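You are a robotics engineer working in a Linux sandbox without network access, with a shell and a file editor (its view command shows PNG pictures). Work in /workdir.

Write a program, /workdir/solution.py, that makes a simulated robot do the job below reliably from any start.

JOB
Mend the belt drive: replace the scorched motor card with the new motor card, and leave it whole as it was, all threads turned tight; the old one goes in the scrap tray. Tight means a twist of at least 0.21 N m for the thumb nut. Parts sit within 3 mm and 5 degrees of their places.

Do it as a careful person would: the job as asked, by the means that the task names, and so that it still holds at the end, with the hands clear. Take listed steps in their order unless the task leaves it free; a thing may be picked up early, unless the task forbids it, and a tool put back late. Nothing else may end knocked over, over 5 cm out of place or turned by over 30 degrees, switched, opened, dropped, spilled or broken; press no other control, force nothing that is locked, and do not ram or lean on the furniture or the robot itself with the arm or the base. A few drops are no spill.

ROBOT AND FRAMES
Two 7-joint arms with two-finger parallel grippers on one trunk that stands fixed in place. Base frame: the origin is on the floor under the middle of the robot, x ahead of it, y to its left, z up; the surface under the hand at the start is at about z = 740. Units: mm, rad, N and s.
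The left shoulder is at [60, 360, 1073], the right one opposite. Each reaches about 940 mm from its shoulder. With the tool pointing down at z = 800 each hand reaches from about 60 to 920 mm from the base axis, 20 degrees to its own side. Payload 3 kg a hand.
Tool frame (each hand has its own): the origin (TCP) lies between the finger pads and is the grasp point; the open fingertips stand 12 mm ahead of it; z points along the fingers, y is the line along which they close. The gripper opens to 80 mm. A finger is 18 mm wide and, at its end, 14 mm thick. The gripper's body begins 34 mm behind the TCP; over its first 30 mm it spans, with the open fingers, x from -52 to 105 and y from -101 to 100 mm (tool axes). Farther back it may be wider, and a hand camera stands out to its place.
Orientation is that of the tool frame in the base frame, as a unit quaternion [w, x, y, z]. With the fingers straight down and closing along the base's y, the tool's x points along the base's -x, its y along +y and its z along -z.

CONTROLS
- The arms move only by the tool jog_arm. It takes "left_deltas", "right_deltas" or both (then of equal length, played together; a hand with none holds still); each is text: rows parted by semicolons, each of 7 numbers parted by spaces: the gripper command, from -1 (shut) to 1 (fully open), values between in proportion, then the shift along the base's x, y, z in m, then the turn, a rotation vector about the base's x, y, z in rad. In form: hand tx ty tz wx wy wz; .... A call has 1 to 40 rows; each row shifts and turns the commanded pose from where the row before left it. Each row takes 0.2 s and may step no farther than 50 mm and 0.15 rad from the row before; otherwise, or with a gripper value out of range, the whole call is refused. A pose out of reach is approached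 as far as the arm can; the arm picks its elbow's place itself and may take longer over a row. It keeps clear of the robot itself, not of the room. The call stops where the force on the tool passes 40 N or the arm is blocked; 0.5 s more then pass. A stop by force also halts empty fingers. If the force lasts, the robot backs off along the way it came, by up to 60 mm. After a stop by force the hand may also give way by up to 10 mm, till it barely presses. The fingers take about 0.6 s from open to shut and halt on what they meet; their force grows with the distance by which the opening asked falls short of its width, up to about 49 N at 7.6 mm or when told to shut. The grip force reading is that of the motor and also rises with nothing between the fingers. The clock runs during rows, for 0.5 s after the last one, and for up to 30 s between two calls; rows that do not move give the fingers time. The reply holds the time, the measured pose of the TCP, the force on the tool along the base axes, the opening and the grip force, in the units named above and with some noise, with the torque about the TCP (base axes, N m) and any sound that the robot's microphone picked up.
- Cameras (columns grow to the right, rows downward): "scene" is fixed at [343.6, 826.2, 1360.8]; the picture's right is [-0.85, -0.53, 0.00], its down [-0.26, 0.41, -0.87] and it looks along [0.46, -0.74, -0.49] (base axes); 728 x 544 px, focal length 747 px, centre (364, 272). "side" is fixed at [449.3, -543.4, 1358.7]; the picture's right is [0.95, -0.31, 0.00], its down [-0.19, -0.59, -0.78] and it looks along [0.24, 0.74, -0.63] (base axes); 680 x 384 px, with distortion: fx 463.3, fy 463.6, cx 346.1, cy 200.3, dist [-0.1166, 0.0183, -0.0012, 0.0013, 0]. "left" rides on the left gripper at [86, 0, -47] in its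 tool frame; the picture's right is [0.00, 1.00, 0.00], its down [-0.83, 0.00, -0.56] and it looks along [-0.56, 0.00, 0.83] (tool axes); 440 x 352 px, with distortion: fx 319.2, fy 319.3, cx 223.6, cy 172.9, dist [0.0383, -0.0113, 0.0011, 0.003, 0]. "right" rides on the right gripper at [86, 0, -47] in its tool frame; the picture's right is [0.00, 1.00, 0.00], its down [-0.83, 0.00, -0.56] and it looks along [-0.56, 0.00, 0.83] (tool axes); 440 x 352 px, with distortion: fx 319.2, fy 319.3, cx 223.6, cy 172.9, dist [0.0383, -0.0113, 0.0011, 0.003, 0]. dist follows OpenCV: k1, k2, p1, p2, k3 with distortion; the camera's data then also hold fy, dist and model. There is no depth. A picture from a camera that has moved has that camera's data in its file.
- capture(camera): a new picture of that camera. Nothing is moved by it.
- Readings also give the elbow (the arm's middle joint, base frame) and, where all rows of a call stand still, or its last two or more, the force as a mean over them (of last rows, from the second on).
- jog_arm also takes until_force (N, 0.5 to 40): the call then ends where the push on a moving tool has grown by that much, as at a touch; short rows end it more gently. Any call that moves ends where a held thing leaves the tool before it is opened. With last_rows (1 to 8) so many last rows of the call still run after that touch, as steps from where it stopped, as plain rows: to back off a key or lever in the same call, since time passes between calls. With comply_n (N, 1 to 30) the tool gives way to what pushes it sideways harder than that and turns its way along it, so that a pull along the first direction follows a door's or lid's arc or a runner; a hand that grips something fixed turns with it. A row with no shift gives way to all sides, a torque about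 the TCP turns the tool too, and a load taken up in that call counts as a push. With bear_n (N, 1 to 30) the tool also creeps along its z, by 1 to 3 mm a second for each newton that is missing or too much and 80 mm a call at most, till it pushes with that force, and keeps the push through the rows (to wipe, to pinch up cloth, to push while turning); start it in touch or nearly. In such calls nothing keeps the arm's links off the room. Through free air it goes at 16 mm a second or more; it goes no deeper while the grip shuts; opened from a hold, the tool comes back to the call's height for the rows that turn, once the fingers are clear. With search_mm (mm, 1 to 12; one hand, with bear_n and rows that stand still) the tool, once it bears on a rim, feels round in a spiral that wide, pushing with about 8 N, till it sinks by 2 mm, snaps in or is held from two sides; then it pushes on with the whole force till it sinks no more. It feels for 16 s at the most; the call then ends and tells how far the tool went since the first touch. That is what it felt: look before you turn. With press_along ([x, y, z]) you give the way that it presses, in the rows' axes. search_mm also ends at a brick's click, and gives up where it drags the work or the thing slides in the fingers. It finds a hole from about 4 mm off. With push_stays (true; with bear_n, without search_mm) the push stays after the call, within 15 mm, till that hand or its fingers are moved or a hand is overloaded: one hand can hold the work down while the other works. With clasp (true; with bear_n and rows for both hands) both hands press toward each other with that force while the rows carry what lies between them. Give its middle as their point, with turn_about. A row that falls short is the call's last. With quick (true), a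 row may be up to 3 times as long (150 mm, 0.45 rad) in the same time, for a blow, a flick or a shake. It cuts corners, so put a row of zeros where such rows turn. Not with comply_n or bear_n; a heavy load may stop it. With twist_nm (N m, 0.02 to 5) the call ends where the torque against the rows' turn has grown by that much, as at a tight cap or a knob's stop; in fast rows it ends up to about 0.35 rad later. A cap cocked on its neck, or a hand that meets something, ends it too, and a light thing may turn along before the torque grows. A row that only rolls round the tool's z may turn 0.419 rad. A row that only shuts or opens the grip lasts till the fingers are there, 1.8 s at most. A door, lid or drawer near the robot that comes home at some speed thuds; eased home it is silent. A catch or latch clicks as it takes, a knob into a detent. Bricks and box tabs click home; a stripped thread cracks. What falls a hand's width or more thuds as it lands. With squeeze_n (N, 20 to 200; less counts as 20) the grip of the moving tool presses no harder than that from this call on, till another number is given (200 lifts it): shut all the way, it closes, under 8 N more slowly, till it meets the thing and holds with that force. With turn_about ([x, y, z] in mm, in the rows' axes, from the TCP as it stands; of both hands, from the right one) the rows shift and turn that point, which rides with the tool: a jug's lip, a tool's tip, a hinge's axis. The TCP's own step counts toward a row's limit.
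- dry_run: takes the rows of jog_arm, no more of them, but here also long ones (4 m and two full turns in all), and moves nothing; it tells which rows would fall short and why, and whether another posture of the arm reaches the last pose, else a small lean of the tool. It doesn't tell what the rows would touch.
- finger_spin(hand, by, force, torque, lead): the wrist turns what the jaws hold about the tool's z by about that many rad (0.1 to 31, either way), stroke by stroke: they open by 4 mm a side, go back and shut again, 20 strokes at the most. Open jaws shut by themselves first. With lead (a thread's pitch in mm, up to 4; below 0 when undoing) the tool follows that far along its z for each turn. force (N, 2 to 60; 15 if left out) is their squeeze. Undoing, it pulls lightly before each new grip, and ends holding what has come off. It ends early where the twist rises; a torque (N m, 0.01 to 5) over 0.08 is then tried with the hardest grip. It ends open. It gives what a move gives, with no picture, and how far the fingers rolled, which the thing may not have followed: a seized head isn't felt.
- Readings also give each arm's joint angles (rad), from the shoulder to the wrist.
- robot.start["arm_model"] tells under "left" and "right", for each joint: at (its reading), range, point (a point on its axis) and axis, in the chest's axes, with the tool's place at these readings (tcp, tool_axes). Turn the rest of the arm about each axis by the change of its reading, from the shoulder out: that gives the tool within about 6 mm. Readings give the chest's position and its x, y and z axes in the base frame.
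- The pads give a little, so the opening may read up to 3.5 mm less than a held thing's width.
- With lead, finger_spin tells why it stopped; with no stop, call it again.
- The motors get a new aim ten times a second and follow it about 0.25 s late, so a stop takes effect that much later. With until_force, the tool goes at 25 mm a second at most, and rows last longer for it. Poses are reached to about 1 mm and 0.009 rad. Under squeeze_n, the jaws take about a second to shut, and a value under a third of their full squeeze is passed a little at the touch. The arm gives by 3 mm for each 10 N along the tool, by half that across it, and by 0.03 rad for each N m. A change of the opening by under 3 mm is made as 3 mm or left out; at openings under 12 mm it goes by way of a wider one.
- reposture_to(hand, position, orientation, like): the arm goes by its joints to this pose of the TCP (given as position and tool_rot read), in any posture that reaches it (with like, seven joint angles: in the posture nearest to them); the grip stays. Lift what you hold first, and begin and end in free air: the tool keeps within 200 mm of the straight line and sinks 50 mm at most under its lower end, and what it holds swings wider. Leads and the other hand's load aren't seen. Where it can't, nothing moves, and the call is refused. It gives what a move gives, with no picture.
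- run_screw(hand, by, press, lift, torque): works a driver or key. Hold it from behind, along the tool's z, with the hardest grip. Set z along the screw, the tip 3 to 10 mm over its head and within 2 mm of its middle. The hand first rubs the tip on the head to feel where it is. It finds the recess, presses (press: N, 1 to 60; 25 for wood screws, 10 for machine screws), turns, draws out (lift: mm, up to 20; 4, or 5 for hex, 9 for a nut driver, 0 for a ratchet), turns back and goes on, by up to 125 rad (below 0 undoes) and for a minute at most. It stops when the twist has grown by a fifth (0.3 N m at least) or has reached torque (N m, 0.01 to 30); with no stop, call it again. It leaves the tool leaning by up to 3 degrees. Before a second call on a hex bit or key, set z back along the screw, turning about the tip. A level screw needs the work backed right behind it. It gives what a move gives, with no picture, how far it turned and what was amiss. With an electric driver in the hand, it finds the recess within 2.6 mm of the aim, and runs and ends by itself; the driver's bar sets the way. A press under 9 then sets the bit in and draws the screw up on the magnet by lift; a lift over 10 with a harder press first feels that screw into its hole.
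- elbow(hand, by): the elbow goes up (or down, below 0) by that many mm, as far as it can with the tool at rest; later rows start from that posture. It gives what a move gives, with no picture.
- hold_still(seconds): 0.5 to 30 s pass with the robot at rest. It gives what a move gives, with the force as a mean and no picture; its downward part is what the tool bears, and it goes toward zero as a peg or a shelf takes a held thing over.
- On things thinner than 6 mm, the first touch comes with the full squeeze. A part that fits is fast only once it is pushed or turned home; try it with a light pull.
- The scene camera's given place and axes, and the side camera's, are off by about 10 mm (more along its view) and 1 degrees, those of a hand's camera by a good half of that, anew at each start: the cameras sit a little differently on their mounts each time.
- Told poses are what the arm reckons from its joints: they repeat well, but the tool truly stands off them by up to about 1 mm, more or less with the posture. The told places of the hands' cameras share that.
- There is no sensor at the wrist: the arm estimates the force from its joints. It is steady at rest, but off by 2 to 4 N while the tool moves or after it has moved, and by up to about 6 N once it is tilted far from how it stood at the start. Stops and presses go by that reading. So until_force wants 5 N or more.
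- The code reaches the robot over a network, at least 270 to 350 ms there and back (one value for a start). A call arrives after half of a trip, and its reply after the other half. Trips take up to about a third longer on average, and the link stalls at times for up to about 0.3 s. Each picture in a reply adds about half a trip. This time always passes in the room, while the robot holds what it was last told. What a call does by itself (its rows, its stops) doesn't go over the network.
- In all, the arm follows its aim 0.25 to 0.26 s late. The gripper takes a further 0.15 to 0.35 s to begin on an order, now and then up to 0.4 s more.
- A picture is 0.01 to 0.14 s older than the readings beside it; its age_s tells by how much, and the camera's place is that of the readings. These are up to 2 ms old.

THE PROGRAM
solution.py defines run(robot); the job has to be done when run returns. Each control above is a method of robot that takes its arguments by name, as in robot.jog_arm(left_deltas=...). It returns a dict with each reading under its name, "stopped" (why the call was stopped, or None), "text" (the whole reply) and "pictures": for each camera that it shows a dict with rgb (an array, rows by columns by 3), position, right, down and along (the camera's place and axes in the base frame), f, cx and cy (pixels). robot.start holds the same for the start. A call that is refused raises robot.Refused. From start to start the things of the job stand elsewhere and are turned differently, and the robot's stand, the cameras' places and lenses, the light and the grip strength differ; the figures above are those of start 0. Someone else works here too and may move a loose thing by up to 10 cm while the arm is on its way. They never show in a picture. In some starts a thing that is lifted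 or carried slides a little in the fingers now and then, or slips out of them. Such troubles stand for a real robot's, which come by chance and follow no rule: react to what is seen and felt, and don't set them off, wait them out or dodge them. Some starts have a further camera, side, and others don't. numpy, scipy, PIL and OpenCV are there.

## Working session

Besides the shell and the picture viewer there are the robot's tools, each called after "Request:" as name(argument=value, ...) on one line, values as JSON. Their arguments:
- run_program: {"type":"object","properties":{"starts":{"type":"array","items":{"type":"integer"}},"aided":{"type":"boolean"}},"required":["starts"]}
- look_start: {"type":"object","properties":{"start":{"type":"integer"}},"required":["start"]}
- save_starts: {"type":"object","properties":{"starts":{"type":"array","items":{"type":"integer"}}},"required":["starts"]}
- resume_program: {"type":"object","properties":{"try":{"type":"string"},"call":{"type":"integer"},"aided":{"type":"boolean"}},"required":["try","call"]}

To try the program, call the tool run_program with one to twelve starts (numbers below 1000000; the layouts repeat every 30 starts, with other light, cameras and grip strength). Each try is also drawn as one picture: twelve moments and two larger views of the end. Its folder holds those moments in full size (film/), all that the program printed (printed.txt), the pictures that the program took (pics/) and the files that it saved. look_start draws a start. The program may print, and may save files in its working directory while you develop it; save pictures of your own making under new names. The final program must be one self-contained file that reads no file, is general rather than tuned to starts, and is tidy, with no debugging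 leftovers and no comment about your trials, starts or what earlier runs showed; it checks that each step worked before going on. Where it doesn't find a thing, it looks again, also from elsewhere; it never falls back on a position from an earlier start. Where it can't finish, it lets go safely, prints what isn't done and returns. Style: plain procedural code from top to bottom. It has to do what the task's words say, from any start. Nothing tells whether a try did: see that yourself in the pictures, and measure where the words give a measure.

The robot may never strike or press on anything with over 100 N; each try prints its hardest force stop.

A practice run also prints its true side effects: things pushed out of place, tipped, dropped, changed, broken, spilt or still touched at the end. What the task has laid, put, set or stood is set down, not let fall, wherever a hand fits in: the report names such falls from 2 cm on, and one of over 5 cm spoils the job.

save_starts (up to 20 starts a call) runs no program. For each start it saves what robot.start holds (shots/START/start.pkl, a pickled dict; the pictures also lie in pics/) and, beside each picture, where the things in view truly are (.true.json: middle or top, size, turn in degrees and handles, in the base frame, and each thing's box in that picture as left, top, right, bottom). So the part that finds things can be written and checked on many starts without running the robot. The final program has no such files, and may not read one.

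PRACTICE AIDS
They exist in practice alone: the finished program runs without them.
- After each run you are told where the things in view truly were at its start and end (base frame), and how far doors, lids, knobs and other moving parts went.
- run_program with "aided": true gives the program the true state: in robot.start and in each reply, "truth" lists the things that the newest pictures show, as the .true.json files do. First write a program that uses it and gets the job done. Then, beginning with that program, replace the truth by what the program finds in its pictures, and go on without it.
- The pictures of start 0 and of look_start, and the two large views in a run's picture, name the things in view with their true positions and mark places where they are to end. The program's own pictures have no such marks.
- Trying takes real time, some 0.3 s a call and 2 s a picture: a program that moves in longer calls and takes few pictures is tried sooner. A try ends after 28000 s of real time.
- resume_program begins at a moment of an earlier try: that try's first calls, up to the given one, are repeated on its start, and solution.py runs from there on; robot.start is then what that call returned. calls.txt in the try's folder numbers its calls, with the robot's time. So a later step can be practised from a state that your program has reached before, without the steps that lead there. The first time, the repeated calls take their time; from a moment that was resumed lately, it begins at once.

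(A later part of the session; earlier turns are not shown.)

```bash
cd /workdir; cat src/c_vision.py; cat dev/vis.py; cat dev/base.py
```

```text
# ---------------------------------------------------------------- pictures

MOUNT = np.array([[0, -0.8262, -0.5633, 86.0], [1, 0, 0, 0], [0, -0.5633, 0.8262, -47.0], [0, 0, 0, 1]])
mount_error = {'left': np.eye(4), 'right': np.eye(4)}
calibrated = {'left': False, 'right': False}


def make_view(hand, picture, opening):
    told = np.eye(4)
    told[:3] = np.c_[picture['right'], picture['down'], picture['along'], picture['position']]
    told[:3, :3] = Rotation.from_matrix(told[:3, :3]).as_matrix()
    rgb = cv2.GaussianBlur(picture['rgb'].astype(np.float32), (0, 0), 0.7)
    return dict(hand=hand, told=told, tool=told @ inv(MOUNT), opening=opening, rgb=rgb,
                colours=classify(rgb), focal=np.array([picture['f'], picture.get('fy', picture['f'])]),
                centre=np.array([picture['cx'], picture['cy']]), dist=picture.get('dist', np.zeros(5)))


def classify(rgb):
    r, g, b = np.moveaxis(cv2.GaussianBlur(rgb, (0, 0), 0.7) + 4, 2, 0)
    brightest = np.maximum(np.maximum(r, g), b)
    colours = np.where(brightest < 105, DARK, LIGHT).astype(np.uint8)
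    colours[(g > 1.5 * r) & (g > 1.1 * b) & (g > 24)] = GREEN
    colours[(b > 1.3 * r) & (b > 1.05 * g) & (b > 45)] = STEEL
    colours[(b > 2.0 * r) & (b > 1.55 * g) & (b > 45)] = BLUE
    colours[(r > 1.5 * b) & (g > 1.3 * b) & (r > 0.85 * g) & (r > 50)] = YELLOW
    colours[(r > 1.6 * g) & (r > 1.6 * b) & (r > 50)] = RED
    return colours


def camera(view):
    return view['told'] @ mount_error[view['hand']]


def pixels(view, points):
    """Where points, given in the camera's frame, show in the picture."""
    xy = np.clip(points[..., :2] / np.maximum(points[..., 2:], 1.0), -1.6, 1.6)
    x, y = xy[..., 0], xy[..., 1]
    k1, k2, p1, p2, k3 = view['dist']
    r = x * x + y * y
    scale = 1 + r * (k1 + r * (k2 + r * k3))
    bent = np.stack([x * scale + 2 * p1 * x * y + p2 * (r + 2 * x * x),
                     y * scale + 2 * p2 * x * y + p1 * (r + 2 * y * y)], -1)
    return bent * view['focal'] + view['centre']


def on_plane(view, uv, z):
    """The points at height z that these pixels show."""
    flat = (np.asarray(uv, float).reshape(-1, 1, 2) - view['centre']) / view['focal']
    xy = cv2.undistortPoints(flat, np.eye(3), np.asarray(view['dist'], float)).reshape(-1, 2)
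    C = camera(view)
    rays = np.c_[xy, np.ones(len(xy))] @ C[:3, :3].T
    return C[:3, 3] + rays * ((z - C[2, 3]) / np.minimum(rays[:, 2], -1e-3))[:, None]


def in_picture(view, uv, margin=0.0):
    height, width = view['colours'].shape
    return ((uv >= margin) & (uv <= [width - 1 - margin, height - 1 - margin])).all(-1)


def finger_mask(view):
    """The pixels that the hand's own fingers may cover."""
    key = 'fingers', mount_error[view['hand']].tobytes()
    if key not in view:
        spare = 1.5 if calibrated[view['hand']] else 11.0
        mask = np.zeros(view['colours'].shape, np.uint8)
        to_camera = inv(MOUNT @ mount_error[view['hand']])
        for side in (-1, 1):
            for thick, wide, back, tip in ((15, 19, -14, 12), (26, 22, -36, -12)):
                corners = box(0, side * (view['opening'] + thick) / 2, wide + 2 * spare, thick + 2 * spare,
                              back, tip + spare, DARK)['corners']
                uv = pixels(view, apply(to_camera, corners))
                cv2.fillConvexPoly(mask, cv2.convexHull(np.round(uv).astype(np.int32)), 1)
        view[key] = mask > 0
    return view[key]


def open_to_view(view, uv, margin=0.0):
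    ok = in_picture(view, uv, margin)
    at = np.round(uv[ok]).astype(int)
    ok[ok] = ~finger_mask(view)[at[:, 1], at[:, 0]]
    return ok


# ---------------------------------------------------------------- fitting a model to a picture's edges


def match_edges(view, shape, to_camera, reach):
    """For each edge point of the model in sight, the picture's edge across it within reach (mm)."""
    eye = inv(to_camera)[:3, 3]
    points = shape['points']
    front_a = ((eye - points) * shape['normal_a']).sum(1) > 0
    front_b = ((eye - points) * shape['normal_b']).sum(1) > 0
    rim = front_a != front_b
    index = np.flatnonzero((rim | (front_a & shape['sharp'])) & ~(shape['mark'] & (reach > 3.5)))
    seen = apply(to_camera, points[index])
    index = index[open_to_view(view, pixels(view, seen), 3) & (seen[:, 2] > 15)]
    index = index[~hidden(points[index], eye, shape['solids'])]
    points = points[index]
    seen = apply(to_camera, points)
    uv = pixels(view, seen)
    if len(points) == 0:
        return dict(points=points, across=uv, target=uv, weight=np.zeros(0), span=np.zeros(0), count=0)
    along = pixels(view, apply(to_camera, points + 0.5 * shape['tangents'][index])) - uv
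    along /= np.linalg.norm(along, axis=1)[:, None] + 1e-9
    across = along[:, ::-1] * [1, -1]
    outward = pixels(view, apply(to_camera, points + 0.5 * shape['outward'][index])) - uv
    across *= np.where((across * outward).sum(1) < 0, -1, 1)[:, None]
    span = np.clip(reach * view['focal'][0] / seen[:, 2], 1.5, 30)
    limit = np.ceil(span.max()) + 2.5
    steps = np.arange(-limit, limit + 0.1, 0.5)
    at = (uv[:, None] + steps[:, None] * across[:, None]).astype(np.float32)
    profile = sum(cv2.remap(view['rgb'], at + (slide * along[:, None]).astype(np.float32), None, cv2.INTER_LINEAR,
                            borderMode=cv2.BORDER_REPLICATE) for slide in (-1.2, 0, 1.2)) / 3
    own = cv2.remap(view['colours'], at, None, cv2.INTER_NEAREST) == shape['colour'][index, None]
    change = profile[:, 4:] - profile[:, :-4]
    slope = np.linalg.norm(change, axis=2)
    before, peak, after, steps = slope[:, 2:-4], slope[:, 3:-3], slope[:, 4:-2], steps[5:-5]
    peaks = (peak >= before) & (peak > after) & (peak > 9) & (np.abs(steps) <= span[:, None])
    brighter_outside = change[:, 3:-3].sum(2) > 0
    peaks &= ~shape['mark'][index, None] | (brighter_outside == (shape['colour'][index, None] == DARK))
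    merit = peaks * np.sqrt(peak) * np.exp(-(steps / span[:, None]) ** 2)
    merit *= 1 + rim[index, None] * (own[:, :-10] & ~own[:, 10:])
    best = merit.argmax(1)
    before, peak, after = (a[np.arange(len(best)), best] for a in (before, peak, after))
    offset = steps[best] + 0.25 * (before - after) / np.minimum(before - 2 * peak + after, -1e-3)
    found = peaks.any(1)
    return dict(points=points[found], across=across[found], target=(uv + offset[:, None] * across)[found],
                weight=np.minimum(peak[found] / 40, 1), span=span[found], count=len(points))


def misses(view, match, to_camera):
    return ((pixels(view, apply(to_camera, match['points'])) - match['target']) * match['across']).sum(1)


def solve(views, matches, place, x, sigma, slack=0.6, rounds=3):
    """Robust least squares for x, with a prior of 0 +- sigma; place(view, x) is model to camera."""
    def residuals(x):
        return np.concatenate([misses(v, m, place(v, x)) for v, m in zip(views, matches)])

    weight = np.concatenate([m['weight'] for m in matches])
    tolerance = slack * np.concatenate([m['span'] for m in matches])
    for _ in range(rounds):
        r = residuals(x)
        J = np.stack([(residuals(x + 0.01 * e) - r) / 0.01 for e in np.eye(len(x))], 1)
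        w = 0.5 * weight / (1 + (r / tolerance) ** 2) ** 2
        x = x - np.linalg.solve((J.T * w) @ J + np.diag(sigma ** -2.0), (J.T * w) @ r + x / sigma ** 2)
    return x


def fit(views, shape, place, sigma, reaches=(6, 4, 3, 2, 1), x=None):
    """Returns the fitted x and the share of the model's edges that the pictures then bear out."""
    sigma = np.asarray(sigma, float)
    x = np.zeros(len(sigma)) if x is None else x
    for reach in reaches:
        matches = [match_edges(v, shape, place(v, x), reach) for v in views]
        x = solve(views, matches, place, x, sigma)
    close = sum((np.abs(misses(v, m, place(v, x))) < 1.0).sum() for v, m in zip(views, matches))
    return x, close / max(sum(m['count'] for m in matches), 20)


def fit_resting(views, shape, T, reaches=(6, 4, 3, 2, 1)):
    """Refines place and heading of a thing that rests on something level."""
    def pose(x):
        return frame(T[0, 3] + x[0], T[1, 3] + x[1], T[2, 3], x[2]) @ frame(*-T[:3, 3]) @ T

    x, quality = fit(views, shape, lambda v, x: inv(camera(v)) @ pose(x), [15, 15, 10], reaches)
    return pose(x), quality


def fit_free(views, shape, T, sigma=(10, 10, 10, 5, 5, 5), reaches=(6, 4, 3, 2, 1)):
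    x, quality = fit(views, shape, lambda v, x: inv(camera(v)) @ T @ nudge(x), sigma, reaches)
    return T @ nudge(x), quality


def calibrate(views, shape, poses):
    """Finds the camera's true seat on the hand from views of one thing, fitted in each view alone."""
    hand = views[0]['hand']
    matches = [match_edges(v, shape, inv(camera(v)) @ T, 1) for v, T in zip(views, poses)]
    middle = np.mean([T[:3, 3] for T in poses], 0)
    start = frame(middle[0], middle[1], TABLE, yaw_of(poses[0]))

    def pose(x):
        return start @ frame(x[6], x[7], x[8], x[9])

    def place(view, x):
        return inv(view['told'] @ nudge(x[:6])) @ pose(x)

    sigma = np.array([8, 8, 8, 1, 1, 1, 30, 30, HEIGHT_DOUBT, 5.0])
    x = solve(views, matches, place, np.zeros(10), sigma, 100, 4)
    x = solve(views, matches, place, x, sigma, 2, 4)
    x, quality = fit(views, shape, place, sigma, (1.5, 1), x)
    mount_error[hand] = nudge(x[:6])
    return pose(x), quality


# ---------------------------------------------------------------- searching a picture for a model


def render(view, shape, to_camera, scale=1.0):
    """The colours that the model would show, 255 where it is not."""
    height, width = view['colours'].shape
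    canvas = np.full((int(height * scale), int(width * scale)), 255, np.uint8)
    eye = inv(to_camera)[:3, 3]
    for s in sorted(shape['solids'], key=lambda s: s['corners'][:, 2].mean() * np.sign(eye[2])):
        seen = apply(to_camera, s['corners'])
        if seen[:, 2].min() > 5 and not (s['flat'] and eye[2] < s['corners'][0, 2]):
            hull = cv2.convexHull(np.round(pixels(view, seen) * scale * 8).astype(np.int32))
            cv2.fillConvexPoly(canvas, hull, int(s['colour']), shift=3)
    return canvas


LIKENESS = np.array([  # rows: the colour expected; columns: the colour seen
    [0, 0, 0, 0, 0, 0, 0, 0],
    [0, 1, 0, 0, 0, .3, 0, 0],
    [0, -1, 1, .4, -1, .1, -.5, -1],
    [0, -1, .5, 1, -.5, .2, -.3, -1],
    [0, -.4, -1, -1, 1, 0, 0, 0],
    [0, -.6, -.3, -.3, -1, 1, 0, -1],
    [0, -.6, -.6, -1, -.3, .2, 1, -1],
    [0, -1, -1, -1, -.5, -.3, -.5, 1]], np.float32)


def likeness(view, shape, T):
    """How well the picture's colours bear out the model there (1 at best), and how much of it is in sight."""
    canvas = render(view, shape, inv(camera(view)) @ T)
    inside = (canvas < 255) & ~finger_mask(view)
    if inside.sum() < 30:
        return -1.0, 0.0
    outline = cv2.convexHull(pixels(view, apply(inv(camera(view)) @ T, shape['corners'])).astype(np.float32))
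    seen = np.zeros(canvas.shape, np.uint8)
    cv2.fillConvexPoly(seen, outline.astype(np.int32), 1)
    share = (seen & ~finger_mask(view)).sum() / max(cv2.contourArea(outline), 1)
    return LIKENESS[canvas[inside], view['colours'][inside]].mean(), min(share, 1.0)


def slide_model(view, shape, T, radius, scale):
    """Slides the model's picture by up to radius (mm); returns the best score and the pose that goes with it."""
    to_camera = inv(camera(view)) @ T
    canvas = render(view, shape, to_camera, scale)
    if (canvas < 255).sum() < 12:
        return -1.0, T
    middle = shape['corners'].mean(0)
    seen = apply(to_camera, middle)
    pad = int(min(radius * view['focal'][0] * scale / seen[2], 60)) + 1
    rim = (cv2.dilate((canvas < 255).astype(np.uint8), np.ones((7, 7), np.uint8)) > 0) & (canvas == 255)
    left, top, width, height = cv2.boundingRect((rim | (canvas < 255)).astype(np.uint8))
    colours = np.where(finger_mask(view), OTHER, view['colours']).astype(np.uint8)
    colours = cv2.resize(colours, canvas.shape[::-1], interpolation=cv2.INTER_NEAREST)
    colours = np.pad(colours, pad)[top:top + height + 2 * pad, left:left + width + 2 * pad]
    canvas, rim = (a[top:top + height, left:left + width] for a in (canvas, rim))
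    shown = [c for c in np.unique(canvas) if c < 255]
    areas = np.array([(canvas == c).sum() for c in shown])
    score = 0.4 * cv2.matchTemplate(LIKENESS[GREEN][colours], (rim / max(rim.sum(), 1)).astype(np.float32),
                                    cv2.TM_CCORR)
    for c, area, part in zip(shown, areas, np.sqrt(areas) / np.sqrt(areas).sum()):
        score += cv2.matchTemplate(LIKENESS[c][colours], (canvas == c).astype(np.float32), cv2.TM_CCORR) * part / area
    row, column = np.unravel_index(score.argmax(), score.shape)
    middle = apply(T, middle)
    there = on_plane(view, pixels(view, seen) + (np.array([column, row]) - pad) / scale, middle[2])[0]
    return score.max(), moved(T, *(there - middle))


def search(view, shape, guesses, radius, keep=3):
    """The best of the guessed poses of a resting thing, slid into place and fitted: (pose, quality)."""
    size = np.ptp(shape['corners'], axis=0).max()
    tried = []
    for T in guesses:
        distance = np.linalg.norm(T[:3, 3] - camera(view)[:3, 3])
        scale = min(1.0, 90 * distance / (size * view['focal'][0]))
        tried.append((*slide_model(view, shape, T, radius, scale), scale))
    best = None, -1.0
    for _, T, scale in sorted(tried, key=lambda t: -t[0])[:keep]:
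        T = slide_model(view, shape, T, radius / 2, scale)[1]
        T, quality = fit_resting([view], shape, T)
        alike, share = likeness(view, shape, T)
        quality = min(quality, alike) * min(1.0, share / 0.6)
        if quality > best[1]:
            best = T, quality
    return best


def blobs(view, wanted, z, least_area):
    """Middles (at height z) of the patches of the wanted colours that cover least_area (mm2) or more."""
    mask = (np.isin(view['colours'], wanted) & ~finger_mask(view)).astype(np.uint8)
    mask = cv2.morphologyEx(mask, cv2.MORPH_CLOSE, np.ones((5, 5), np.uint8))
    mask = cv2.morphologyEx(mask, cv2.MORPH_OPEN, np.ones((3, 3), np.uint8))
    _, _, stats, centres = cv2.connectedComponentsWithStats(mask)
    found = []
    for area, centre in sorted(zip(stats[1:, 4], centres[1:]), key=lambda b: -b[0]):
        point = on_plane(view, centre, z)[0]
        if area * (np.linalg.norm(point - camera(view)[:3, 3]) / view['focal'][0]) ** 2 >= least_area:
            found.append(point)
    return found


import pickle,glob,sys,time,json
for f in sorted(glob.glob('/workdir/src/[a-d]_*.py')): exec(compile(open(f).read(),f,'exec'))
np.set_printoptions(precision=2,suppress=True,linewidth=200)
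def load(run,n,hand='left'):
    p=pickle.load(open(f'/workdir/runs/{run}/s_{n}.pkl','rb')); v=make_view(hand,p,p['last'][hand+'_width']); v['p']=p; return v
def show(T): 
    e=Rotation.from_matrix(T[:3,:3]).as_euler('ZYX',degrees=True); return '%s %s'%(np.round(T[:3,3],2),np.round(e,2))
def overlay(v,items,sc=3,crop=None,fingers=True):
    im=cv2.resize(v['p']['rgb'] if 'p' in v else v['rgb'].clip(0,255).astype('u1'),None,fx=sc,fy=sc,interpolation=cv2.INTER_CUBIC)
    for shape,T in items:
        tc=inv(camera(v))@T; eye=inv(tc)[:3,3]; P=shape['points']
        fa=((eye-P)*shape['normal_a']).sum(1)>0; fb=((eye-P)*shape['normal_b']).sum(1)>0
        k=((fa!=fb)|(fa&shape['sharp']))&~hidden(P,eye,shape['solids'])
        for u in pixels(v,apply(tc,P[k])):
            cv2.circle(im,tuple(np.round(((u+.5)*sc-.5)*16).astype(int)),14,(255,0,255),-1,cv2.LINE_AA,4)
    if fingers:
        m=cv2.resize(finger_mask(v).astype('u1'),None,fx=sc,fy=sc,interpolation=cv2.INTER_NEAREST)
        cv2.drawContours(im,cv2.findContours(m,cv2.RETR_LIST,cv2.CHAIN_APPROX_SIMPLE)[0],-1,(0,255,255),1)
    if crop: im=im[crop[1]*sc:crop[3]*sc,crop[0]*sc:crop[2]*sc]
    return im
def save(ims,cols=2,name='a'):
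    h=max(i.shape[0] for i in ims); w=max(i.shape[1] for i in ims)
    M=np.zeros((h*((len(ims)+cols-1)//cols),w*cols,3),'u1')
    for k,i in enumerate(ims): M[k//cols*h:k//cols*h+i.shape[0],k%cols*w:k%cols*w+i.shape[1]]=i
    cv2.imwrite(f'/workdir/v/{name}.png',M[:,:,::-1])
def cal0():
    mount_error['left']=frame(5.05,5.05,2.1,0.52,-0.08,0.48); calibrated['left']=True
def rect(v,T,ext,sc,grid=10):
    "plane z=0 of T; ext=(x0,x1,y0,y1)"
    X,Y=np.meshgrid(np.arange(ext[0],ext[1],1/sc),np.arange(ext[3],ext[2],-1/sc))
    uv=pixels(v,apply(inv(camera(v))@T,np.stack([X,Y,0*X],-1))).astype('f4')
    im=cv2.remap(v['p']['rgb'],uv,None,cv2.INTER_CUBIC)
    im=(255*(im/255.)**0.7).astype('u1')
    for x in range(int(np.ceil(ext[0]/grid))*grid,int(ext[1]),grid):
        cv2.putText(im,str(x),(int((x-ext[0])*sc)+2,10),0,0.35,(255,0,255),1)
        for y in range(int(np.ceil(ext[2]/grid))*grid,int(ext[3]),grid):
            cv2.drawMarker(im,(int(round((x-ext[0])*sc)),int(round((ext[3]-y)*sc))),(255,0,255),0,5)
    for y in range(int(np.ceil(ext[2]/grid))*grid,int(ext[3]),grid): cv2.putText(im,str(y),(0,int((ext[3]-y)*sc)),0,0.35,(255,0,255),1)
    return im
def tune(views,build,T,vals,free=False,it=3):
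    "coordinate descent on named dimensions"
    vals=dict(vals)
    def cost(vals):
        M=model(build(**vals),2.0); c=0;n=0
        for v,P in zip(views,Ps):
            tc=inv(camera(v))@P; m=match_edges(v,M,tc,1.5); r=misses(v,m,tc)
            c-=(m['weight']*np.exp(-(r/1.0)**2)).sum()
        return c
    Ps=[T]*len(views) if not isinstance(T,list) else T
    for k in range(it):
        M=model(build(**vals),2.0)
        Ps=[(fit_free([v],M,P,(.5,.5,.3,.1,.1,.2),(2,1.5,1)) if free else fit_resting([v],M,P,(2,1.5,1)))[0] for v,P in zip(views,Ps)]
        for n in vals:
            st=np.arange(-6,7)*(0.3 if k==0 else 0.1)
            vals[n]=round(vals[n]+st[np.argmin([cost({**vals,n:vals[n]+s}) for s in st])],2)
    print(vals); [print('  ',show(P)) for P in Ps]
    return vals,Ps
import numpy as np, cv2, pickle, json, time
T0=time.time()
from scipy.spatial.transform import Rotation as Rot
np.set_printoptions(precision=2,suppress=True,linewidth=200)
S={}
def init(robot,grip=(1,1)):
    S['robot']=robot; S['last']=robot.start; S['grip']={'left':grip[0],'right':grip[1]}; S['n']=0; S['truth']={}
    if 'left_position' not in robot.start: S['last']=robot.hold_still(seconds=0.5)
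    note(robot.start)
    S['cmd']={h:pose(h) for h in('left','right')}
def note(r):
    if 'left_position' in r: S['last']=r
    for t in r.get('truth',[]) or []:
        if isinstance(t,dict): S['truth'].setdefault(t['name'],[]).append(t)
    return r
def pose(h):
    r=S['last']; q=r[h+'_tool_rot']
    return np.array(r[h+'_position'],float), Rot.from_quat([q[1],q[2],q[3],q[0]]).as_matrix()
def down(yaw,pitch=0,roll=0):
    return Rot.from_euler('ZYX',[yaw,pitch,roll],degrees=True).as_matrix()@np.diag([-1.,1,-1])
def brief(h,r,tag=''):
    ex=[l[:130] for l in r['text'].split('\n') if not l.startswith(('left_','right_','time_s','chest','left joints','right joints'))]
    p,R=pose(h); c,C=S['cmd'][h]
    print(tag,'t=%.1f/%.0f'%(r['time_s'],time.time()-T0),r[h+'_position'],'e',np.round(p-c,1),np.round(np.degrees(Rot.from_matrix(R@C.T).as_rotvec()),1),'F',r[h+'_ft_force'],'T',r[h+'_torque'],'w',r[h+'_width'],'ff',r[h+'_finger_force'],'j7 %.2f'%r[h+'_joint angles'][6],ex or '',flush=True)
def path(h,W,tag='',**kw):
    "W: list of (grip,p,R) one per row"
    while W:
        p,R=S['cmd'][h]; p0=p; L=[]
        for g,q,Q in W[:40]:
            d=np.round(q-p,1); w=np.round(Rot.from_matrix(Q@R.T).as_rotvec(),3)
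            p=p+d; R=Rot.from_rotvec(w).as_matrix()@R
            L.append('%.3f %.4f %.4f %.4f %.3f %.3f %.3f'%(g,*(d/1000),*w))
        W=W[40:]
        r=note(S['robot'].jog_arm(**{h+'_deltas':'; '.join(L)},**kw))
        S['cmd'][h]=(p,R); S['grip'][h]=g
        if r['stopped'] or 'bear_n' in kw or 'comply_n' in kw:
            S['cmd'][h]=pose(h); break
    brief(h,r,tag)
    return r
def move(h,p=None,R=None,grip=None,step=40,rstep=0.14,tag='',wait=0,**kw):
    p0,R0=S['cmd'][h]
    g=S['grip'][h] if grip is None else grip
    d=np.zeros(3) if p is None else np.array(p,float)-p0
    w=np.zeros(3) if R is None else Rot.from_matrix(R@R0.T).as_rotvec()
    n=int(max(1,np.ceil(np.linalg.norm(d)/step),np.ceil(np.linalg.norm(w)/rstep)))
    W=[(g,p0+d*i/n,Rot.from_rotvec(w*i/n).as_matrix()@R0) for i in range(1,n+1)]
    return path(h,W+[W[-1]]*wait,tag,**kw)
def roll(h,a,dz=0,g=None,tag='roll',**kw):
    p0,R0=S['cmd'][h]; g=S['grip'][h] if g is None else g
    n=int(np.ceil(abs(a)/0.40))
    W=[(g,p0+[0,0,dz*i/n],R0@Rot.from_rotvec([0,0,-a*i/n]).as_matrix()) for i in range(0 if g!=S['grip'][h] else 1,n+1)]
    return path(h,W,tag,**kw)
def shift(h,d,**kw):
    return move(h,S['cmd'][h][0]+np.array(d,float),**kw)
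def gv(w): return w/40.0-1
def grip(h,w,**kw):
    return move(h,grip=gv(w),tag='grip %g'%w,**kw)
def snap(cam,name):
    r=note(S['robot'].capture(camera=cam))
    p=r['pictures'][cam]
    S['n']+=1
    d=dict(p); d['truth']=r.get('truth'); d['last']={k:v for k,v in S['last'].items() if k not in('pictures','arm_model')}; d['cmd']=dict(S['cmd'])
    pickle.dump(d,open('s_%s.pkl'%name,'wb'))
    cv2.imwrite('s_%s.png'%name,p['rgb'][:,:,::-1])
    return r
CAMP=np.array([86,0,-47.]); CAMA=np.array([-0.5633,0,0.8263])
def look(h,target,dist,R,**kw):
    p=np.array(target,float)-R@(CAMP+CAMA*dist)
    return move(h,p,R,**kw)
def T(name): return S['truth'][name][-1]
def showtruth(r,*names):
    for t in r['truth']:
        if not names or any(n in t['name'] for n in names): print('   TRUE',*t.values())
def j7(h): return S['last'][h+'_joint angles'][6]
def frame(c,yaw):
    R=Rot.from_euler('z',yaw,degrees=True).as_matrix(); c=np.array([c[0],c[1],0.])
    return lambda x,y,z: c+R@[x,y,z]
```

View /workdir/start0/pics/000_scene.png

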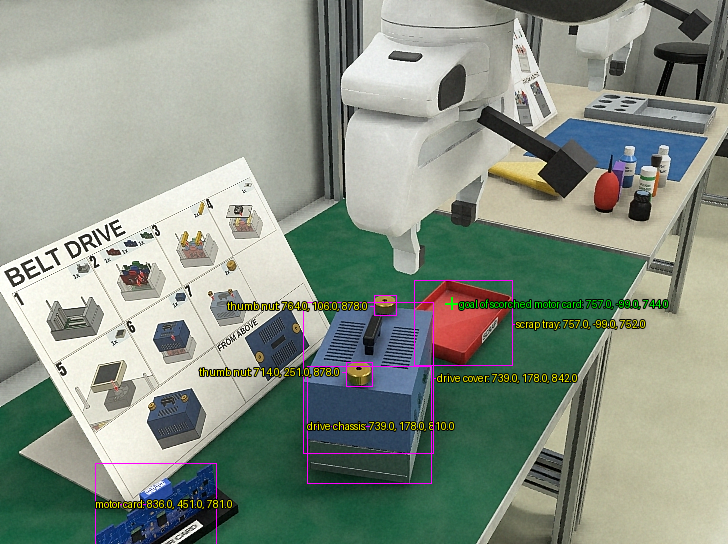

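```bash
cd /workdir; cat dev/e1.py; cat dev/lay2.py; python dev/lay2.py; ls runs/006_start0 runs/005_start0 runs/003_start0; cat runs/006_start0/printed.txt | tail -30
```

```text
def run(robot):
    init(robot)
    h='left'; yaw=-71; D=frame([739,178],yaw)
    move(h,D(0,0,930),down(yaw),grip=gv(76))
    move(h,D(0,0,857),step=20,until_force=10); snap(h,'filter')
    grip(h,0,squeeze_n=25)
    shift(h,[0,0,15],step=5,wait=3); showtruth(snap(h,'filter_up'),'filter','fan')
    shift(h,[0,0,60])
    move(h,[740,330,930],down(-90))
    move(h,[740,330,790])
    move(h,[740,330,745],until_force=8)
    grip(h,76); showtruth(snap(h,'filter_down'),'filter')
    move(h,[740,330,930])
    look(h,D(0,0,850),170,down(yaw+90,10)); snap(h,'fan0')
    look(h,D(0,0,840),170,down(yaw+90,-25)); snap(h,'fan1')
    move(h,D(0,0,930),down(yaw),grip=gv(70))
    move(h,D(0,0,849),step=20,until_force=10); snap(h,'fan')
    grip(h,0,squeeze_n=200)
    shift(h,[0,0,15],step=5,wait=3); showtruth(snap(h,'fan_up'),'fan')
    shift(h,[0,0,60],step=15); snap(h,'fan_up2')
    move(h,[610,0,930],down(-90))
    move(h,[610,0,790])
    move(h,[610,0,745],until_force=8)
    grip(h,70); showtruth(snap(h,'fan_down'),'fan')
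    move(h,[610,0,950],grip=1)
    look(h,D(0,0,815),190,down(yaw+90,15)); showtruth(snap(h,'in0'))
    look(h,D(0,0,815),190,down(yaw+90,-20)); snap(h,'in1')
    look(h,D(0,0,815),190,down(yaw+45,0)); snap(h,'in2')
    look(h,D(0,0,815),190,down(yaw,15)); snap(h,'in3')
    snap('scene','sc'); snap('side','sd')
    move(h,D(0,0,950),down(yaw),grip=gv(16))
    r=move(h,D(0,0,860),step=20)
    r=move(h,D(0,0,822),until_force=6,tag='probe card'); snap(h,'probe0');snap('scene','sc0'); snap('side','sd0')
    move(h,D(0,0,950))
    move(h,D(42,0,950),down(yaw+90),grip=gv(22))
    move(h,D(42,0,870),step=20)
    r=move(h,D(42,0,820),until_force=6,tag='probe comb'); snap(h,'probe1');snap('scene','sc1'); snap('side','sd1')
    move(h,D(42,0,950))
import json,glob,pickle,numpy as np
for s in range(30):
    T={}
    for f in glob.glob(f'shots/{s}/pics/*.true.json'):
        for t in json.load(open(f))['things']:
            T[(t['name'],tuple(t.get('centre',t.get('top'))))]=t
    o='%2d '%s
    for nm in('drive chassis','thumb nut','motor card','scrap','leaflet'):
        for k in sorted(T):
            if k[0]==nm:
                p=np.array(k[1][:2]); 
                o+=' %s'%nm[:5]+(' (%d,%d,%d)'%(*p,T[k]['yaw']) if nm!='thumb nut' else '')+' L%d R%d |'%(np.linalg.norm(p-[60,360]),np.linalg.norm(p-[60,-360]))
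    print(o)
 0  drive (739,178,-71) L702 R866 | thumb L663 R895 | thumb L748 R844 | motor (836,451,-102) L781 R1122 | scrap (757,-99,-90) L834 R744 |
 1  drive (762,132,-90) L738 R857 | thumb L765 R815 | thumb L718 R903 | motor (803,373,-122) L743 R1043 | scrap (718,-83,-18) L793 R713 |
 2  drive (737,-78,-103) L806 R733 | thumb L835 R690 | thumb L783 R780 | motor (889,346,-103) L829 R1088 | scrap (816,-338,-76) L1028 R756 |
 3  drive (739,97,-131) L728 R818 | thumb L706 R744 | thumb L758 R893 | motor (816,361,-78) L756 R1044 | scrap (903,-200,-118) L1012 R858 |
 4  drive (707,110,-82) L693 R799 | thumb L659 R838 | thumb L733 R766 | motor (746,505,-92) L701 R1104 | scrap (870,-122,-96) L942 R844 |
 5  drive (761,95,-52) L749 R835 | thumb L685 R832 | thumb L816 R846 | motor (754,369,-61) L694 R1006 | scrap (733,-180,-110) L862 R696 |
 6  drive (668,109,-103) L657 R767 | thumb L674 R709 | thumb L649 R828 | motor (772,326,-69) L712 R988 | scrap (767,-132,-5) L861 R742 |
 7  drive (695,168,-135) L663 R825 | thumb L631 R749 | thumb L703 R903 | motor (909,216,-73) L861 R1025 | scrap (788,-170,-114) L900 R752 |
 8  drive (688,254,-106) L636 R878 | thumb L632 R811 | thumb L649 R945 | motor (906,366,-90) L846 R1114 | scrap (791,-3,125) L816 R813 |
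 9  drive (702,152,-103) L674 R821 | thumb L686 R762 | thumb L673 R883 | motor (823,434,-59) L766 R1101 | scrap (775,-97,-112) L848 R761 |
10  drive (767,89,-72) L757 R837 | thumb L711 R859 | thumb L807 R820 | motor (834,404,-67) L775 R1087 | scrap (743,-176,-65) L868 R707 |
11  drive (788,-50,-152) L835 R791 | thumb L796 R714 | thumb L879 R867 | motor (876,275,-104) L820 R1033 | scrap (805,-274,-91) L978 R749 |
12  drive (809,119,-140) L786 R889 | thumb L748 R812 | thumb L829 R964 | motor (740,415,-75) L682 R1031 | scrap (841,-231,-75) L979 R791 |
13  drive (769,107,-112) L752 R848 | thumb L753 R786 | thumb L759 R913 | motor (774,396,-82) L714 R1039 | scrap (756,-166,-83) L872 R722 |
14  drive (756,146,-67) L728 R860 | thumb L681 R881 | thumb L779 R845 | motor (918,298,-115) L860 R1081 | scrap (793,-229,-57) L940 R744 |
15  drive (730,115,-142) L713 R821 | thumb L675 R744 | thumb L756 R897 | motor (874,354,-86) L814 R1082 | scrap (727,-115,21) L818 R710 |
16  drive (714,143,-102) L689 R825 | thumb L702 R767 | thumb L684 R884 | motor (802,367,-67) L742 R1038 | scrap (853,-192,-119) L966 R810 |
17  drive (759,70,-69) L756 R820 | thumb L706 R838 | thumb L812 R810 | motor (817,366,-57) L757 R1048 | scrap (876,-294,-62) L1045 R818 |
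18  drive (743,113,-68) L726 R830 | thumb L677 R850 | thumb L780 R817 | motor (800,481,-98) L749 R1120 | scrap (840,-188,-86) L953 R798 |
19  drive (768,50,-112) L772 R818 | thumb L778 R758 | thumb L774 R880 | motor (730,357,-82) L670 R981 | scrap (790,-160,19) L896 R756 |
20  drive (744,124,-135) L723 R837 | thumb L692 R761 | thumb L760 R913 | motor (746,358,-57) L686 R993 | scrap (794,-203,-53) L925 R750 |
21  drive (772,157,-84) L740 R879 | thumb L714 R919 | thumb L772 R843 | motor (951,339,-55) L891 R1132 | scrap (823,-254,-87) L979 R770 |
22  drive (822,255,-119) L769 R979 | thumb L744 R908 | thumb L799 R1051 | motor (942,483,-65) L890 R1220 | scrap (810,24,-166) L821 R842 |
23  drive (690,129,-127) L671 R797 | thumb L653 R723 | thumb L698 R872 | motor (857,280,-93) L801 R1022 | scrap (781,-159,72) L888 R748 |
24  drive (687,68,-79) L691 R759 | thumb L649 R792 | thumb L739 R732 | motor (912,406,-122) L853 R1145 | scrap (785,-222,-107) L929 R738 |
25  drive (729,76,-55) L726 R798 | thumb L662 R799 | thumb L793 R804 | motor (829,305,-73) L770 R1016 | scrap (765,-191,-55) L894 R724 |
26  drive (752,233,-96) L703 R911 | thumb L713 R856 | thumb L700 R967 | motor (913,255,-110) L859 R1051 | scrap (809,-51,44) L854 R810 |
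27  drive (711,152,-81) L683 R828 | thumb L653 R869 | thumb L721 R793 | motor (722,501,-53) L676 R1086 | scrap (874,-139,-124) L954 R843 |
28  drive (738,157,-81) L707 R852 | thumb L677 R890 | thumb L745 R819 | motor (749,441,-84) L693 R1056 | scrap (793,-94,-59) L862 R779 |
29  drive (750,130,-147) L727 R846 | thumb L681 R768 | thumb L778 R923 | motor (954,237,-116) L902 R1075 | scrap (803,-217,-129) L940 R756 |
runs/003_start0:
calls.txt
film
film.png
pics
printed.txt
s_card0.pkl
s_card0.png
s_card1.pkl
s_card1.png
s_poster0.pkl
s_poster0.png
s_poster1.pkl
s_poster1.png
s_poster2.pkl
s_poster2.png
s_poster3.pkl
s_poster3.png
s_poster4.pkl
s_poster4.png
s_top.pkl
s_top.png
s_top2.pkl
s_top2.png
solution.py

runs/005_start0:
calls.txt
film
film.png
pics
printed.txt
s_cover0.pkl
s_cover0.png
s_cover1.pkl
s_cover1.png
s_handle.pkl
s_handle.png
s_in0.pkl
s_in0.png
s_in1.pkl
s_in1.png
s_in2.pkl
s_in2.png
s_lifted.pkl
s_lifted.png
s_nutup0.pkl
s_nutup0.png
s_nutup1.pkl
s_nutup1.png
solution.py

runs/006_start0:
calls.txt
film
film.png
pics
printed.txt
s_fan.pkl
s_fan.png
s_fan0.pkl
s_fan0.png
s_fan1.pkl
s_fan1.png
s_fan_down.pkl
s_fan_down.png
s_fan_up.pkl
s_fan_up.png
s_fan_up2.pkl
s_fan_up2.png
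s_filter.pkl
s_filter.png
s_filter_down.pkl
s_filter_down.png
s_filter_up.pkl
s_filter_up.png
s_in0.pkl
s_in0.png
s_in1.pkl
s_in1.png
s_in2.pkl
s_in2.png
s_in3.pkl
s_in3.png
s_probe0.pkl
s_probe0.png
s_probe1.pkl
s_probe1.png
s_sc.pkl
s_sc.png
s_sc0.pkl
s_sc0.png
s_sc1.pkl
s_sc1.png
s_sd.pkl
s_sd.png
s_sd0.pkl
s_sd0.png
s_sd1.pkl
s_sd1.png
solution.py
grip 70 t=276.6/597 [609.8, -0.5, 756.6] e [-0.1  0.1  0. ] [ 0.   0.  -0.1] F [0.9, 0.3, -0.8] T [0.0, 0.15, 0.16] w 69.7 ff 0.1 j7 -0.79 
   TRUE fan plate [610.0, -1.0, 750.0] [170.0, 100.0, 21.0] -90.0 0 [740.0, 761.0]
 t=279.0/600 [609.6, 1.0, 949.5] e [-0.4  1.  -0.5] [0. 0. 0.] F [-1.9, 0.5, -3.3] T [-0.16, -0.2, 0.0] w 79.7 ff 0.1 j7 -0.87 
 t=282.6/605 [746.7, 181.5, 926.8] e [0.  0.8 0.1] [-0.2  0.1 -0.1] F [-1.2, -0.3, -4.3] T [0.01, 0.05, 0.05] w 79.7 ff 0.1 j7 0.50 
   TRUE drive chassis [739.0, 178.0, 810.0] [180.0, 122.0, 141.0] -71.0 0 [740.0, 881.0]
   TRUE card comb [726.0, 218.0, 814.0] [14.0, 84.0, 19.0] -71.0 0 [804.0, 823.0]
   TRUE card comb [753.0, 138.0, 814.0] [14.0, 84.0, 19.0] -71.0 0 [804.0, 823.0]
   TRUE air filter [740.0, 329.0, 747.0] [58.0, 58.0, 14.0] -90.0 0 [740.0, 754.0]
   TRUE drive cover [641.0, 599.0, 794.0] [180.0, 122.0, 108.0] -90.0 0 [740.0, 848.0]
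   TRUE speed card [768.0, 188.0, 791.0] [138.0, 10.0, 72.0] -71.0 0 [755.0, 827.0]
   TRUE motor card [836.0, 451.0, 781.0] [138.0, 10.0, 72.0] -102.0 0 [745.0, 817.0]
   TRUE brake card [711.0, 168.0, 791.0] [138.0, 10.0, 72.0] -71.0 0 [755.0, 827.0]
   TRUE thumb nut [600.0, 350.0, 748.0] [28.0, 28.0, 17.0] 50.0 0 [740.0, 757.0]
   TRUE thumb nut [600.0, 410.0, 748.0] [28.0, 28.0, 17.0] 72.0 0 [740.0, 757.0]
   TRUE scorched motor card [739.0, 178.0, 791.0] [138.0, 10.0, 72.0] -71.0 0 [755.0, 827.0]
   TRUE scrap [757.0, -99.0, 744.0] [184.0, 114.0] -90.0
   TRUE leaflet [997.0, 231.0, 873.0] [420.0, 193.0, 265.0] -90.0 0 [740.0, 1005.0]
   TRUE scrap tray [757.0, -99.0, 752.0] [190.0, 120.0, 25.0] -90.0 0 [740.0, 765.0]
   TRUE card holder [836.0, 451.0, 752.0] [160.0, 48.0, 24.0] -102.0 0 [740.0, 764.0]
 t=285.1/608 [684.4, 160.1, 911.5] e [-0.3  0.8  0.3] [ 0.1 -0.3 -0.2] F [-1.7, 0.3, -1.7] T [-0.18, -0.19, 0.01] w 79.7 ff 0.1 j7 0.93 
 t=288.0/612 [719.4, 187.6, 924.7] e [-0.7  0.4 -0.3] [-0.2 -0.3 -0.3] F [0.4, 1.8, -3.1] T [-0.26, 0.2, -0.06] w 79.7 ff 0.1 j7 -0.16 
 t=290.8/617 [741.8, 171.0, 926.4] e [ 0.1  0.7 -0.3] [-0.1  0.2 -0.3] F [-1.1, 1.3, -2.3] T [-0.28, -0.1, 0.01] w 79.7 ff 0.0 j7 -0.79 
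 t=294.4/625 [739.1, 178.5, 950.0] e [0.1 0.5 0. ] [ 0.2 -0.1 -0.3] F [0.6, 0.5, -2.2] T [-0.1, 0.24, -0.06] w 15.9 ff 0.0 j7 -0.89 
 t=296.2/627 [738.6, 178.2, 860.3] e [-0.4  0.2  0.3] [ 0.2 -0.1 -0.3] F [-1.4, 1.2, -2.5] T [-0.14, -0.03, 0.0] w 15.9 ff 0.0 j7 -0.87 
probe card t=298.8/630 [739.1, 178.9, 821.9] e [ 0.1  0.9 -0.1] [ 0.2 -0.1 -0.5] F [0.3, 1.0, -4.1] T [-0.16, 0.12, 0.08] w 15.9 ff 0.0 j7 -0.87 
 t=302.1/638 [738.4, 178.7, 950.1] e [-0.6  0.7  0.1] [-0.1  0.  -0.5] F [-1.0, -0.5, -4.1] T [-0.02, 0.07, -0.13] w 15.9 ff 0.1 j7 -0.90 
 t=305.6/644 [752.8, 139.1, 950.3] e [0.1 0.8 0.3] [ 0.  -0.1 -0.2] F [-2.9, 0.8, -3.9] T [-0.16, -0.29, 0.03] w 21.9 ff 0.1 j7 0.63 
 t=307.4/647 [752.6, 138.8, 870.3] e [-0.1  0.5  0.3] [ 0.  -0.1 -0.2] F [-1.7, -0.2, -2.4] T [-0.06, -0.11, 0.04] w 21.9 ff 0.1 j7 0.63 
probe comb t=309.1/649 [752.3, 139.4, 862.2] e [0. 0. 0.] [0. 0. 0.] F [-0.4, 1.7, -3.1] T [-0.11, -0.06, 0.08] w 21.6 ff 0.0 j7 0.63 ["stopped in row 1 (left hand): the force on the tool changed by as much as was asked; the commanded pose now lies on the row's line"]
 t=312.2/658 [752.5, 138.3, 949.8] e [-0.2  0.  -0.2] [ 0.1  0.  -0.1] F [0.4, -1.4, -2.6] T [0.19, 0.06, 0.01] w 21.9 ff 0.0 j7 0.63 
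```

```bash
cd /workdir; cat dev/mont.py; python dev/mont.py v/a.png 2 2 runs/006_start0/s_in0.png runs/006_start0/s_in1.png runs/006_start0/s_in2.png runs/006_start0/s_in3.png; python dev/mont.py v/b.png 2 1.3 runs/006_start0/s_sc0.png runs/006_start0/s_sd0.png runs/006_start0/s_sc1.png runs/006_start0/s_sd1.png
```

```text
import sys,glob
from PIL import Image, ImageDraw
out=sys.argv[1]; cols=int(sys.argv[2]); sc=float(sys.argv[3]); fs=sys.argv[4:]
ims=[Image.open(f).convert('RGB') for f in fs]
w=max(int(i.width*sc) for i in ims); h=max(int(i.height*sc) for i in ims)
M=Image.new('RGB',(w*cols,h*((len(ims)+cols-1)//cols)))
for k,(i,f) in enumerate(zip(ims,fs)):
    i=i.resize((int(i.width*sc),int(i.height*sc)),Image.LANCZOS if sc<1 else Image.BICUBIC)
    ImageDraw.Draw(i).text((3,3),'/'.join(f.split('/')[-2:])[-40:],fill=(255,0,255))
    M.paste(i,((k%cols)*w,(k//cols)*h))
M.save(out)
```

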